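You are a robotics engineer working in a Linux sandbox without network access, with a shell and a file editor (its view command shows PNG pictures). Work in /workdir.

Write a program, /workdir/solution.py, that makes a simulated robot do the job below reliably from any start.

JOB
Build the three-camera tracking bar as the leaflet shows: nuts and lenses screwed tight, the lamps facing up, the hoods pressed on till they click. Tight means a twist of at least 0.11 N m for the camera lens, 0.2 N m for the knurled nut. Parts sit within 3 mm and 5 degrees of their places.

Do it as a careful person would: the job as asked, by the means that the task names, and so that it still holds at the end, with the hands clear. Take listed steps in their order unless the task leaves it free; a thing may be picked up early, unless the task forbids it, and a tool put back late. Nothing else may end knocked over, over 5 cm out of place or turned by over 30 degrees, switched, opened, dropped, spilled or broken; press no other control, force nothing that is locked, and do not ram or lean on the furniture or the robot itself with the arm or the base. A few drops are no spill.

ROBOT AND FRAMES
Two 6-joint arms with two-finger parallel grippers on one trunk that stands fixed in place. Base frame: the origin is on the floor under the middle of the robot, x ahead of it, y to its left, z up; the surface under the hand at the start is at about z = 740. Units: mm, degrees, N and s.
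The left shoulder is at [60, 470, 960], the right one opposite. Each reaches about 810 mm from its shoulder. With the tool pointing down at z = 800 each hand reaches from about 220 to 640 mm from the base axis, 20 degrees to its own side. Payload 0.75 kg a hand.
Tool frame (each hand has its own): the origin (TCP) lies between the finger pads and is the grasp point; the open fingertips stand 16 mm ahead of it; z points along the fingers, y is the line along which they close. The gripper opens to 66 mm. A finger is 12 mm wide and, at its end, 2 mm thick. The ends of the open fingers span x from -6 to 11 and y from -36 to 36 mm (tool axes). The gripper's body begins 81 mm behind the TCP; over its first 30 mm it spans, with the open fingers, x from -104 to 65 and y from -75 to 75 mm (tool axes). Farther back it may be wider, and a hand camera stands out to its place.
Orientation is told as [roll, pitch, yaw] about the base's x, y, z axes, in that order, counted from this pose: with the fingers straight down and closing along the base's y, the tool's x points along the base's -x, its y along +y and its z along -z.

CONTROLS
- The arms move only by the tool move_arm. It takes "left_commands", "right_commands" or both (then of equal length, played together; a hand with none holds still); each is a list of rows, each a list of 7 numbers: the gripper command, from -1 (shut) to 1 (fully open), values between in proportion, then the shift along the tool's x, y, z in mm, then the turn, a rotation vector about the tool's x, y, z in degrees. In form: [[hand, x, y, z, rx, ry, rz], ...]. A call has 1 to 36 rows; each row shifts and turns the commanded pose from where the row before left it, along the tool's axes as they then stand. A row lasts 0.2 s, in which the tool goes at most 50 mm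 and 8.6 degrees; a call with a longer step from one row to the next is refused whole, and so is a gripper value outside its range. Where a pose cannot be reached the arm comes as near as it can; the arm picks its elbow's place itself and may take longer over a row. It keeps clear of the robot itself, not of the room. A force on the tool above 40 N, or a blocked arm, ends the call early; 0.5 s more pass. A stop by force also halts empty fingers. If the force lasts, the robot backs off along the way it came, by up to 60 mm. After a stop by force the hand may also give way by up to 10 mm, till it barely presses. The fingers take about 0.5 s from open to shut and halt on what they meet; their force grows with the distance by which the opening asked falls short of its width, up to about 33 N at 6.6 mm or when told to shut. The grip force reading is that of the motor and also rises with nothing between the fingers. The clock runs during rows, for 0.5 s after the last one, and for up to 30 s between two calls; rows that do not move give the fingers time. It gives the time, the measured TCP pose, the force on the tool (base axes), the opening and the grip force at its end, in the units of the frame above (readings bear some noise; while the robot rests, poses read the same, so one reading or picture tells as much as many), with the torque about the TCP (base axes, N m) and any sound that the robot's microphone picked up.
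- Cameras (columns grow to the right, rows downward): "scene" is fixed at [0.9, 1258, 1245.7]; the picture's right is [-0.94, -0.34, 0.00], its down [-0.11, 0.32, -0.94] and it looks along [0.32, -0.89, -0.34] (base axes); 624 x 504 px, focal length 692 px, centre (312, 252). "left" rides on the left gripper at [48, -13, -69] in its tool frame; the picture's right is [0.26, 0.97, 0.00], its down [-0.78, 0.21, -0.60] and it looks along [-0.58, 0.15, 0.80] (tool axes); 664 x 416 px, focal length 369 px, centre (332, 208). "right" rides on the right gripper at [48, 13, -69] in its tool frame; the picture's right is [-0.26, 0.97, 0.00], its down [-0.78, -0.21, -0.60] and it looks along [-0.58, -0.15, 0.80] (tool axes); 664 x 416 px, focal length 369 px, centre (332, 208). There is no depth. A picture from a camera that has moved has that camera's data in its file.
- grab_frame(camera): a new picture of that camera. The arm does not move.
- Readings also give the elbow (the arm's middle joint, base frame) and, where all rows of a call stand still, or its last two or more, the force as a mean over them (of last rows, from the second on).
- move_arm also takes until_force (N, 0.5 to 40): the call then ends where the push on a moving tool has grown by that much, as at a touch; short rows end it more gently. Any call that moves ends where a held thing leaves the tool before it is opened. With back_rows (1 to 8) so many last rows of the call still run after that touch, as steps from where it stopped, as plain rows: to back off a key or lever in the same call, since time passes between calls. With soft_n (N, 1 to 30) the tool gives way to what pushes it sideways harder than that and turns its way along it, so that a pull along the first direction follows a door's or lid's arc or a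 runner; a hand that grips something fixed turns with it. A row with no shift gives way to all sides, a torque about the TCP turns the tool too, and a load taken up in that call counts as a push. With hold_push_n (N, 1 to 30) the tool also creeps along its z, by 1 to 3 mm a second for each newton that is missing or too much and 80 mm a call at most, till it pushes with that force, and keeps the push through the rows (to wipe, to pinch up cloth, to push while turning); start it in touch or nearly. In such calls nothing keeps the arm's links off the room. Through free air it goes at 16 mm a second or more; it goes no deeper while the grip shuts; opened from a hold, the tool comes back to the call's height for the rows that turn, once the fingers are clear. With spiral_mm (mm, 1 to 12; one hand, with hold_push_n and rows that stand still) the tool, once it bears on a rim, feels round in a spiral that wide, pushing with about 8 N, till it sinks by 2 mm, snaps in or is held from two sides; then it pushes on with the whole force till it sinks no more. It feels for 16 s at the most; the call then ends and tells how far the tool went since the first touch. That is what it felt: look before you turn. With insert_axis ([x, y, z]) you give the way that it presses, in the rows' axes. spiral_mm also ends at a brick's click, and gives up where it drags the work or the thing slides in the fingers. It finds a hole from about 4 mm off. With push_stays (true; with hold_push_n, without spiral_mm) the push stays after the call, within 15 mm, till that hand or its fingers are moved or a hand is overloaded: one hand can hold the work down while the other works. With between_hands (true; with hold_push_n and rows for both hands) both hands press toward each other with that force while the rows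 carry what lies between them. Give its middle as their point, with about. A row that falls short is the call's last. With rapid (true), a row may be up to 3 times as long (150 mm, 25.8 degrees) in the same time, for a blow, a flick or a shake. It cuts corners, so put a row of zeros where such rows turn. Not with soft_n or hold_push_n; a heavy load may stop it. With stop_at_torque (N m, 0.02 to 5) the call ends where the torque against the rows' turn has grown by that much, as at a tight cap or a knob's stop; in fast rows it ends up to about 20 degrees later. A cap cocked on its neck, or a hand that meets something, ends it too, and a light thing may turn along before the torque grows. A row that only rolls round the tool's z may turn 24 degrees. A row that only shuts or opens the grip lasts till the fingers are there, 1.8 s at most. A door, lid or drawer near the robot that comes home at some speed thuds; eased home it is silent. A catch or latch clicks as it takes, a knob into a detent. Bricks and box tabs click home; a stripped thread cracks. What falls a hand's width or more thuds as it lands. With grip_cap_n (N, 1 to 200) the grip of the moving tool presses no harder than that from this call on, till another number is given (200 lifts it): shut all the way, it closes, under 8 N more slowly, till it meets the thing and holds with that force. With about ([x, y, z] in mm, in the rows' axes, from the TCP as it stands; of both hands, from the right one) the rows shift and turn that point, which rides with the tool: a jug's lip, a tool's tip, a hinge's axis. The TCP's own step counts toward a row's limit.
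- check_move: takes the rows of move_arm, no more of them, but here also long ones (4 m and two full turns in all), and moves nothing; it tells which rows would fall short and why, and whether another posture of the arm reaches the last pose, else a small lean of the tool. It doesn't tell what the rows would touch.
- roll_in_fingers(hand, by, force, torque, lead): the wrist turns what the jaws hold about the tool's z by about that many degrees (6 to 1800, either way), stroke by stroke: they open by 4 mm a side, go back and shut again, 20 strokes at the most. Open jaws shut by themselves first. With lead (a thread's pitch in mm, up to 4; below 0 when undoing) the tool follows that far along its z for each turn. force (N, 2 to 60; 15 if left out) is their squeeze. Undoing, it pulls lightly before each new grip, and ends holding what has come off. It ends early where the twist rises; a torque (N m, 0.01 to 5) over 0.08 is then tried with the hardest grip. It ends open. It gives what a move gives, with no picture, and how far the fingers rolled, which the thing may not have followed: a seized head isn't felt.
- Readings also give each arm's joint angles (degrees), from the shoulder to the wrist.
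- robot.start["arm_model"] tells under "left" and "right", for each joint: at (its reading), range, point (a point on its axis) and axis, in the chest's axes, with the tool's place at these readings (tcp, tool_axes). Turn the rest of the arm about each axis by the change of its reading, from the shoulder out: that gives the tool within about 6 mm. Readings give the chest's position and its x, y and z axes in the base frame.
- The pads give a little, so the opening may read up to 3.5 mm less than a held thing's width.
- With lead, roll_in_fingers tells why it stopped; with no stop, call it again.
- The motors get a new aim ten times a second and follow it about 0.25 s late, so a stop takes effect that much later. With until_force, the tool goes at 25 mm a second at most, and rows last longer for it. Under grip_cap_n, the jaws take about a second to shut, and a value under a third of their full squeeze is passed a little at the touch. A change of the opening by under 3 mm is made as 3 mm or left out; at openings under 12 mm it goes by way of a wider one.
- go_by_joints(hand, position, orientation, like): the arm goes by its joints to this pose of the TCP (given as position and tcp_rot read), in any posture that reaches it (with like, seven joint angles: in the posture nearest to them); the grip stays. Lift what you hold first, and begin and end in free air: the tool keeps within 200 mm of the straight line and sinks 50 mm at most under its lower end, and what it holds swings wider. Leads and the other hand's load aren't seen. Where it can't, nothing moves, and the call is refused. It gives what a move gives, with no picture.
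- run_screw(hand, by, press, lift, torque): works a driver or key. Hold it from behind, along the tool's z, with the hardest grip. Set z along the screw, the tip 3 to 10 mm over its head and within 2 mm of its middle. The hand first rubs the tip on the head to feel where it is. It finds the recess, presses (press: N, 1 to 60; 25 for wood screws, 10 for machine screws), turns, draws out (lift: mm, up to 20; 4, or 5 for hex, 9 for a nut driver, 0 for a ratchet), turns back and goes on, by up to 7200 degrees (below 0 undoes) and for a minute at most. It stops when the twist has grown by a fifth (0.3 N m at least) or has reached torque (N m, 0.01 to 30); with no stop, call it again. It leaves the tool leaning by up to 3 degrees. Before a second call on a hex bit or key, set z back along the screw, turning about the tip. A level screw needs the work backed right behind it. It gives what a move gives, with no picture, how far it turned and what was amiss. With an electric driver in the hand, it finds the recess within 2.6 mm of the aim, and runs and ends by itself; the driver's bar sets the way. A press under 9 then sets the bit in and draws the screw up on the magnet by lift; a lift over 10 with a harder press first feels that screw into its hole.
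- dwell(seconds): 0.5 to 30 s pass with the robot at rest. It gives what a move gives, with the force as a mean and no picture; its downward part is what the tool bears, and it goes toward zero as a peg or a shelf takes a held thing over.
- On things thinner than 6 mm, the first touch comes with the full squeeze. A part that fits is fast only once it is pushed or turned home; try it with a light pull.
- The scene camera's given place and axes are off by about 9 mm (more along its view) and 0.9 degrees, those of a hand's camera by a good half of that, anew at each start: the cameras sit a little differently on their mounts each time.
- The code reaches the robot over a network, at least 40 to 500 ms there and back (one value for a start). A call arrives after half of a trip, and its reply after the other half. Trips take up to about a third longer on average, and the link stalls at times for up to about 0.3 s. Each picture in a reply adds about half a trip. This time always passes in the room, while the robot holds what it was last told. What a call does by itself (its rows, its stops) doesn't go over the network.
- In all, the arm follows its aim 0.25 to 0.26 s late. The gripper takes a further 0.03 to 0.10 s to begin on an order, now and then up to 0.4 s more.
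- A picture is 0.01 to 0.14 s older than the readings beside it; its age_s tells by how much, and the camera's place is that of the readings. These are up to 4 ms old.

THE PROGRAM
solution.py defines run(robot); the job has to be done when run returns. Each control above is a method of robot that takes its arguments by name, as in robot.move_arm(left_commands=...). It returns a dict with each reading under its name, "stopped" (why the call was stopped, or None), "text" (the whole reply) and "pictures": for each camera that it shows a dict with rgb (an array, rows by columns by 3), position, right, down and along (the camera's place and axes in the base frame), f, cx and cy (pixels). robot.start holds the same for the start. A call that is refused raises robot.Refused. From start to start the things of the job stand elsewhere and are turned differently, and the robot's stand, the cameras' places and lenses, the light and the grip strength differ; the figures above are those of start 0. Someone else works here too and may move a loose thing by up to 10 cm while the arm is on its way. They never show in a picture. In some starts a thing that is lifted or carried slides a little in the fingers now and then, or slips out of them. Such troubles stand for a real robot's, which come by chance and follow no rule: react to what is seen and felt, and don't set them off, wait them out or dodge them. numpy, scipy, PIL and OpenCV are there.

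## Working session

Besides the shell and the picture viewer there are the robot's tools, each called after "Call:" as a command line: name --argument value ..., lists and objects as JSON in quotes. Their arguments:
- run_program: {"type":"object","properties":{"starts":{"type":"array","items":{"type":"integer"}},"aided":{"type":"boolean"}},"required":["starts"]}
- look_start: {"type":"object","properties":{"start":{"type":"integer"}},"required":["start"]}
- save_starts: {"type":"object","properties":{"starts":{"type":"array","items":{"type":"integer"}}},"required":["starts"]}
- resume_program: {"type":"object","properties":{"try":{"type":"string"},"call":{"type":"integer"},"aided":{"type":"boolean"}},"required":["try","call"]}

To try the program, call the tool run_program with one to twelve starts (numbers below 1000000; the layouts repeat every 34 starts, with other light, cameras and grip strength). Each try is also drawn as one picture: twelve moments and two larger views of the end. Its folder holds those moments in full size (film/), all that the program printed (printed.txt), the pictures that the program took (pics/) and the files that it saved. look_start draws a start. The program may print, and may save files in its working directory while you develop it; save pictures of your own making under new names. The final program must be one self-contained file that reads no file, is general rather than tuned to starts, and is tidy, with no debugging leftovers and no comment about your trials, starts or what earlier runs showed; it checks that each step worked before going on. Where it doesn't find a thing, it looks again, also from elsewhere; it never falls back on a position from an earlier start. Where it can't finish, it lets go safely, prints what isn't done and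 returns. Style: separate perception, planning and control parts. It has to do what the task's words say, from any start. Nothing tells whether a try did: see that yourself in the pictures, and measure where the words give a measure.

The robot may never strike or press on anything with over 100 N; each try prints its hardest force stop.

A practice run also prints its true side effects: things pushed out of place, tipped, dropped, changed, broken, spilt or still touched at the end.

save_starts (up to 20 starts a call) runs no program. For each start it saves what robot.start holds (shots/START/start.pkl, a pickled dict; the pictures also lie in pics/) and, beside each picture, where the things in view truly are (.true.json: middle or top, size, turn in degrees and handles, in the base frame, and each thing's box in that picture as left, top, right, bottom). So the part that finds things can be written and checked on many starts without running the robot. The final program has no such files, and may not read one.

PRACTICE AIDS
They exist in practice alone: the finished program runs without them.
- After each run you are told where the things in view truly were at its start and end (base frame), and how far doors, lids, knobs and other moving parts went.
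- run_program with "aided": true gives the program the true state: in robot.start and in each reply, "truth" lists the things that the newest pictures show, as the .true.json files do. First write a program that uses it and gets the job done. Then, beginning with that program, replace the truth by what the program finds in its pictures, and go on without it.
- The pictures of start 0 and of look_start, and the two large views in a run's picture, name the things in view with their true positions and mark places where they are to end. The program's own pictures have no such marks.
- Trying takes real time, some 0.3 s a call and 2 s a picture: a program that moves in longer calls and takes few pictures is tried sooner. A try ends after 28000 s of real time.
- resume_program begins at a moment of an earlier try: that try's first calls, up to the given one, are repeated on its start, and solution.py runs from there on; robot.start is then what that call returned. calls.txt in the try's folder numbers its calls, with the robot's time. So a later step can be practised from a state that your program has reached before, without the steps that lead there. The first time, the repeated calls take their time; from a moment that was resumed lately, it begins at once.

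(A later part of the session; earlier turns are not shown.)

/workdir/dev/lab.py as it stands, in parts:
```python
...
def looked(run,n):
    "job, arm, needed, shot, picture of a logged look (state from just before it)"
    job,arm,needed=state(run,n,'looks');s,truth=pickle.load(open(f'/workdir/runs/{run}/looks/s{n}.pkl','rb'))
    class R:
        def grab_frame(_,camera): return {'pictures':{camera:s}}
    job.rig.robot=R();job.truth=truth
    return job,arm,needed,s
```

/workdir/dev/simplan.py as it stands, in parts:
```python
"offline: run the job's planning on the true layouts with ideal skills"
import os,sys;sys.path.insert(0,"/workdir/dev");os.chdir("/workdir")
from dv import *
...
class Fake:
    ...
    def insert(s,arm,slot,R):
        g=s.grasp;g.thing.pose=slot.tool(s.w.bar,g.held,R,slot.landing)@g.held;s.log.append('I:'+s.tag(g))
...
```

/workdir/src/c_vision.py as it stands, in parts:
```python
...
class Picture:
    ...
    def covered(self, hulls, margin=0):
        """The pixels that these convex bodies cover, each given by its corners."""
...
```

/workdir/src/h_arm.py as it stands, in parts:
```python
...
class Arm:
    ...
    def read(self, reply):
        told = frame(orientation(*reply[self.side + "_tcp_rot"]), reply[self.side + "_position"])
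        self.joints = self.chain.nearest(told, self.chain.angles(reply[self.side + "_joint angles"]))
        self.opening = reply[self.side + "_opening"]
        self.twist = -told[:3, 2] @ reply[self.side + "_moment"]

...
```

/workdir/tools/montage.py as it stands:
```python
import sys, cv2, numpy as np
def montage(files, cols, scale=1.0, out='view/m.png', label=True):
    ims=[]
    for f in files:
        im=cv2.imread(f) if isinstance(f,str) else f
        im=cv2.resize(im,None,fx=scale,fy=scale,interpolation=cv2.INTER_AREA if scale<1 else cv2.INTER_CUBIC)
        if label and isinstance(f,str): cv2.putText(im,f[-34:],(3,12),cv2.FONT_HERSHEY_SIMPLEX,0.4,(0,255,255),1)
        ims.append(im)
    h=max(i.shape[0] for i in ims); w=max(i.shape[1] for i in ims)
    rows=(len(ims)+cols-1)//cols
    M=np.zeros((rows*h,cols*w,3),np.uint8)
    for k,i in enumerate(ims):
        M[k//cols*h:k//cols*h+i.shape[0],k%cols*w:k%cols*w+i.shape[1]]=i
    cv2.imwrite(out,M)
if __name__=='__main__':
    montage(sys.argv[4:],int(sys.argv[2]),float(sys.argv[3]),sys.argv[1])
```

View /workdir/view/m.png

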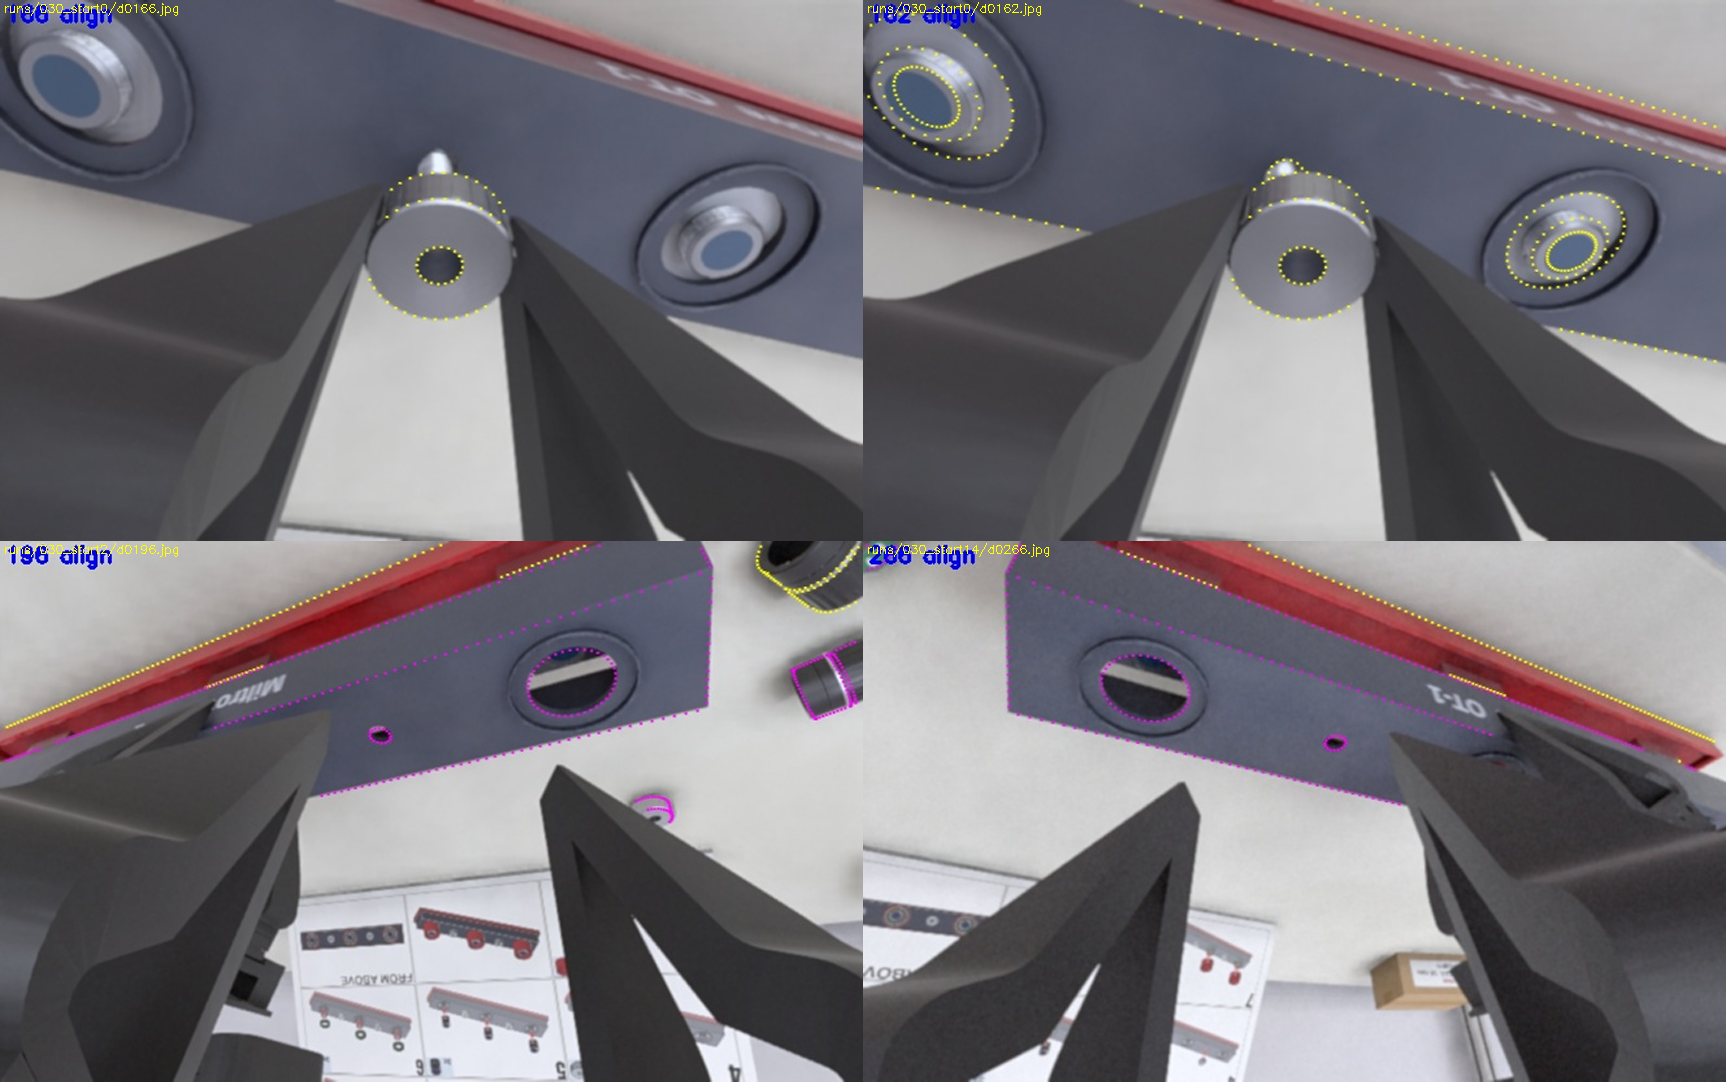

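```bash
cd /workdir && cat > dev/z1.py <<'E'
import sys;sys.path.insert(0,'/workdir/dev')
from lab import *
import re
out=[]
for s in (0,2,7,14):
    run=f'030_start{s}';txt=open(f'runs/{run}/out.txt').read();txt=txt[txt.index('step nut'):]
    for n,side,rest in re.findall(r'look (\d+) (\w) (.*)',txt):
        if 'chassis' in rest: out.append((run,int(n)))
print(len(out));pickle.dump(out,open('dev/covered.pkl','wb'))
for i,(run,n) in enumerate([out[j] for j in (1,9,16,25)]):
    job,arm,needed,s=looked(run,n)
    cv2.imwrite(f'view/z{i}.png',cv2.resize((255*(s['rgb'][...,::-1]/255)**.7).astype('uint8'),None,fx=1.4,fy=1.4,interpolation=cv2.INTER_CUBIC));print(run,n)
E
python dev/z1.py && python tools/montage.py view/m.png 2 1 view/z[0-3].png
```

```text
73
030_start0 166
030_start2 258
030_start2 317
030_start2 365
```

View /workdir/view/m.png

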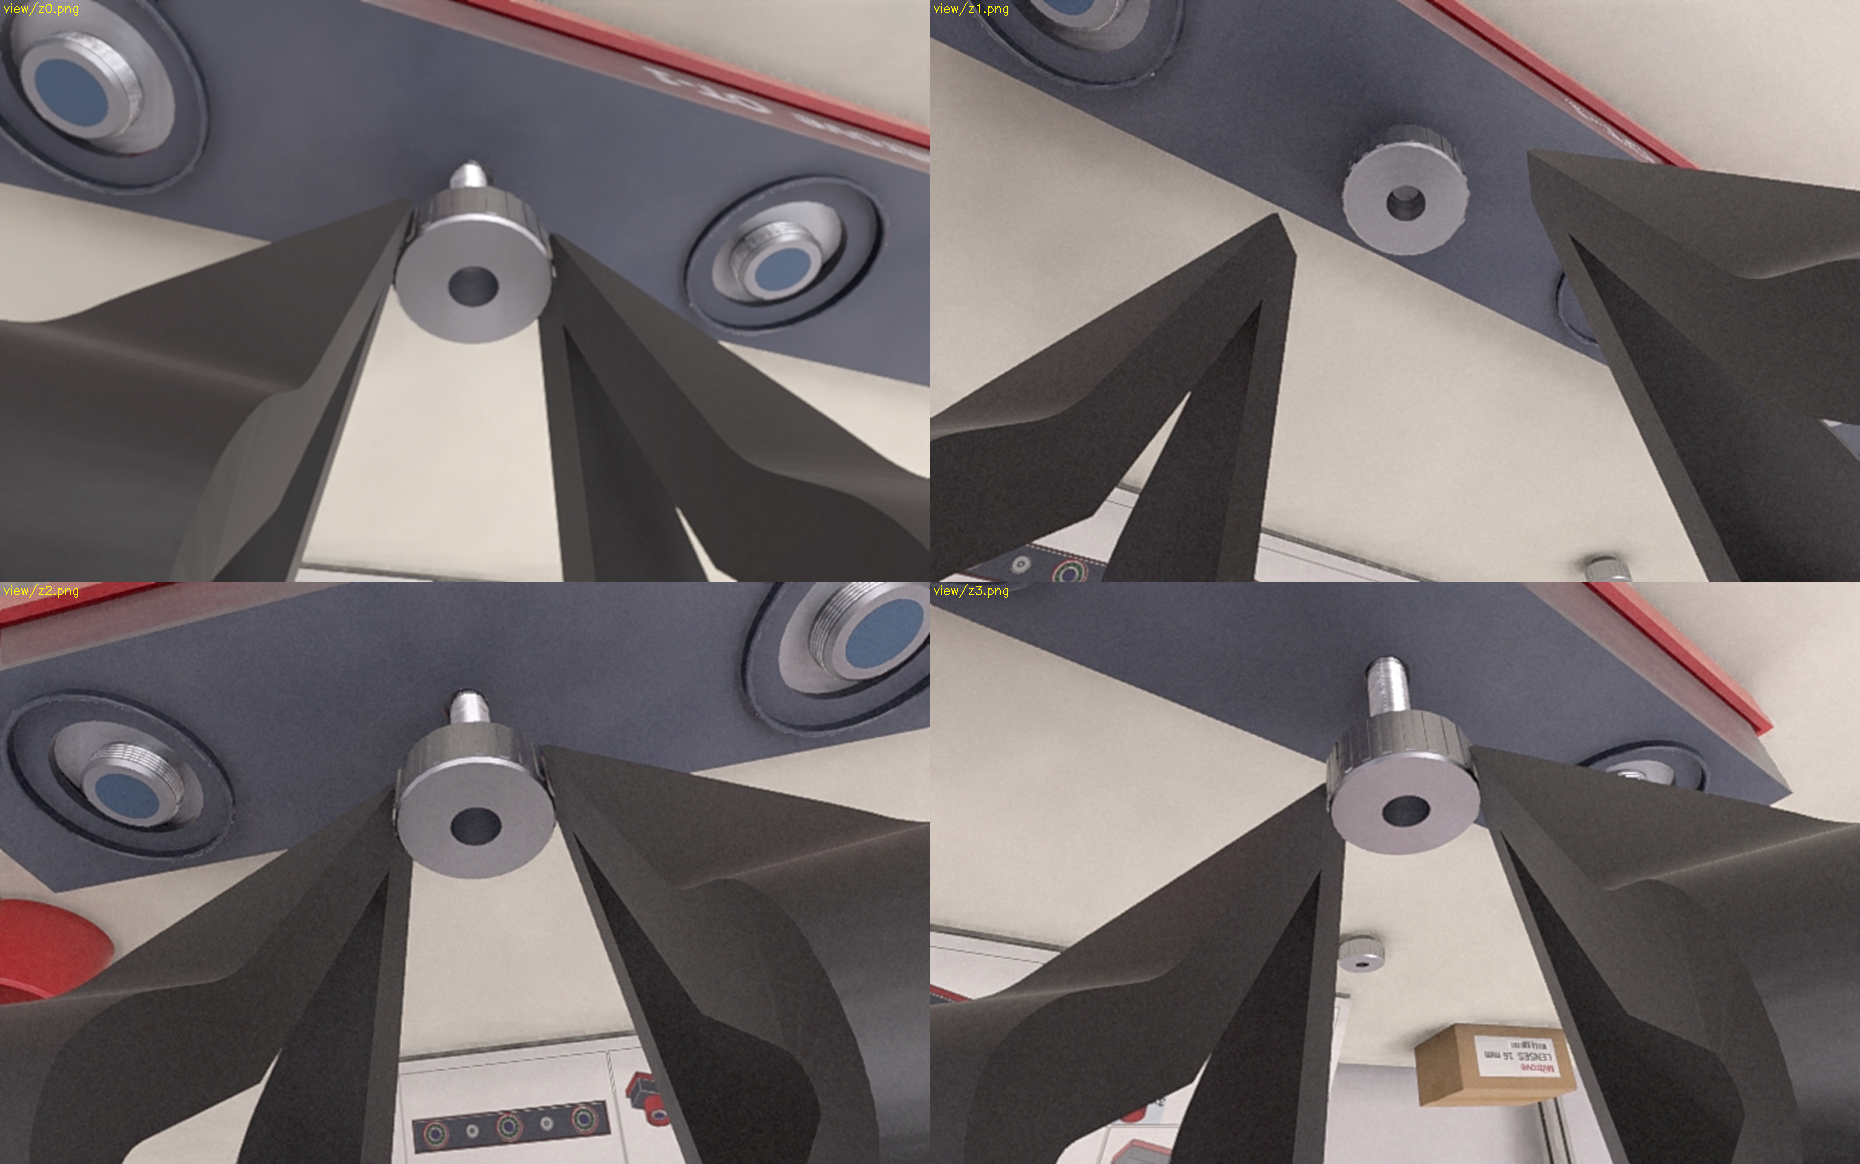

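```bash
cd /workdir && cat dev/gf.py && cat > dev/z2.py <<'E'
import sys;sys.path.insert(0,'/workdir/dev')
from lab import *
for i,(run,n,c) in enumerate([('030_start0',166,(0,0,180,150)),('030_start0',166,(470,100,650,250)),('030_start2',317,(0,60,180,210)),('030_start2',258,(260,70,440,220))]):
    job,arm,needed,s=looked(run,n)
    cv2.imwrite(f'view/z{i}.png',cv2.resize((255*(s['rgb'][c[1]:c[3],c[0]:c[2],::-1]/255)**.7).astype('uint8'),None,fx=4,fy=4,interpolation=cv2.INTER_CUBIC))
E
python dev/z2.py && python tools/montage.py view/m.png 2 1 view/z[0-3].png
```

```text
from sv import *
from scipy.spatial import cKDTree
def refine(make,g,keys,views,reaches=(5,4,3,3,2,2),sig=1.5,tilt=.25,mm=.8):
    "views: list of [pic,pose in camera,guess in camera]"
    for reach in reaches:
        H=np.eye(len(keys))/sig**2;b=np.zeros(len(keys));sup=[];sh=make(g);sh2=[make({**g,k:g[k]+.03}) for k in keys]
        for v in views:
            pic,pose,guess=v;B=(pic.pose@guess)[:3,:3].T;A_=np.kron(np.eye(2),B);doubt=A_@spread((5,5,mm),(tilt,tilt,5))@A_.T
            for it in range(2):
                A=np.linalg.inv(doubt);a=A@step_of(inverse(pose)@guess)
                e=Edges(pic,sh,pose);off,cl=e.match(reach);_,J=e.jacobian(pose);wt=cl.clip(0,1)*(cl>.15)/(1+(off/(reach/2))**2)**2
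                A=A+J.T@(J*wt[:,None]);a=a+J.T@(wt*off)
                if not it: pose=v[1]=pose@nudge(np.linalg.solve(A,a))
            D=[]
            for s2 in sh2:
                e2=Edges(pic,s2,pose);d,i=cKDTree(np.c_[e2.points,e2.normals]).query(np.c_[e.points,e.normals]);D.append(np.where(d<0.2,((e2.pixels[i]-e.pixels)*e.normals).sum(1)/.03,0))
            D=np.array(D).T;B=J.T@(D*wt[:,None]);H+=D.T@(D*wt[:,None])-B.T@np.linalg.solve(A,B);b+=D.T@(wt*off)-B.T@np.linalg.solve(A,a);sup.append(np.mean((abs(off)<1)&(cl>.15)))
        for k,x in zip(keys,np.linalg.solve(H,b)): g[k]+=x
    sd=np.sqrt(np.diag(np.linalg.inv(H)));print(np.round(sup,2),'z',np.round([(v[0].pose@v[1])[2,3]-(v[0].pose@v[2])[2,3] for v in views],1));print(', '.join(f'{k}={g[k]:.2f}({s:.2f})' for k,s in zip(keys,sd)))
def show(make,g,views,half=85,s=2.2,centre=None):
    ims=[]
    for pic,pose,_ in views:
        im=canvas(pic,s,.7);draw(im,pic,make(g),pose,s,(0,255,255));c=np.array(centre) if centre else pic.pixels(carry(pose,15*Z));x,y=(np.clip(c-half,0,[664-2*half,416-2*half])*s).astype(int);ims.append(im[y:y+int(2*half*s),x:x+int(2*half*s)])
    return ims
def views(V,kind,make=None,g=None):
    out=[]
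    for k,P,pic in V:
        if k==kind:
            Q=sight(pic,kind,P,4,3);out.append([pic,inverse(pic.pose)@Q,inverse(pic.pose)@P])
    return out
```

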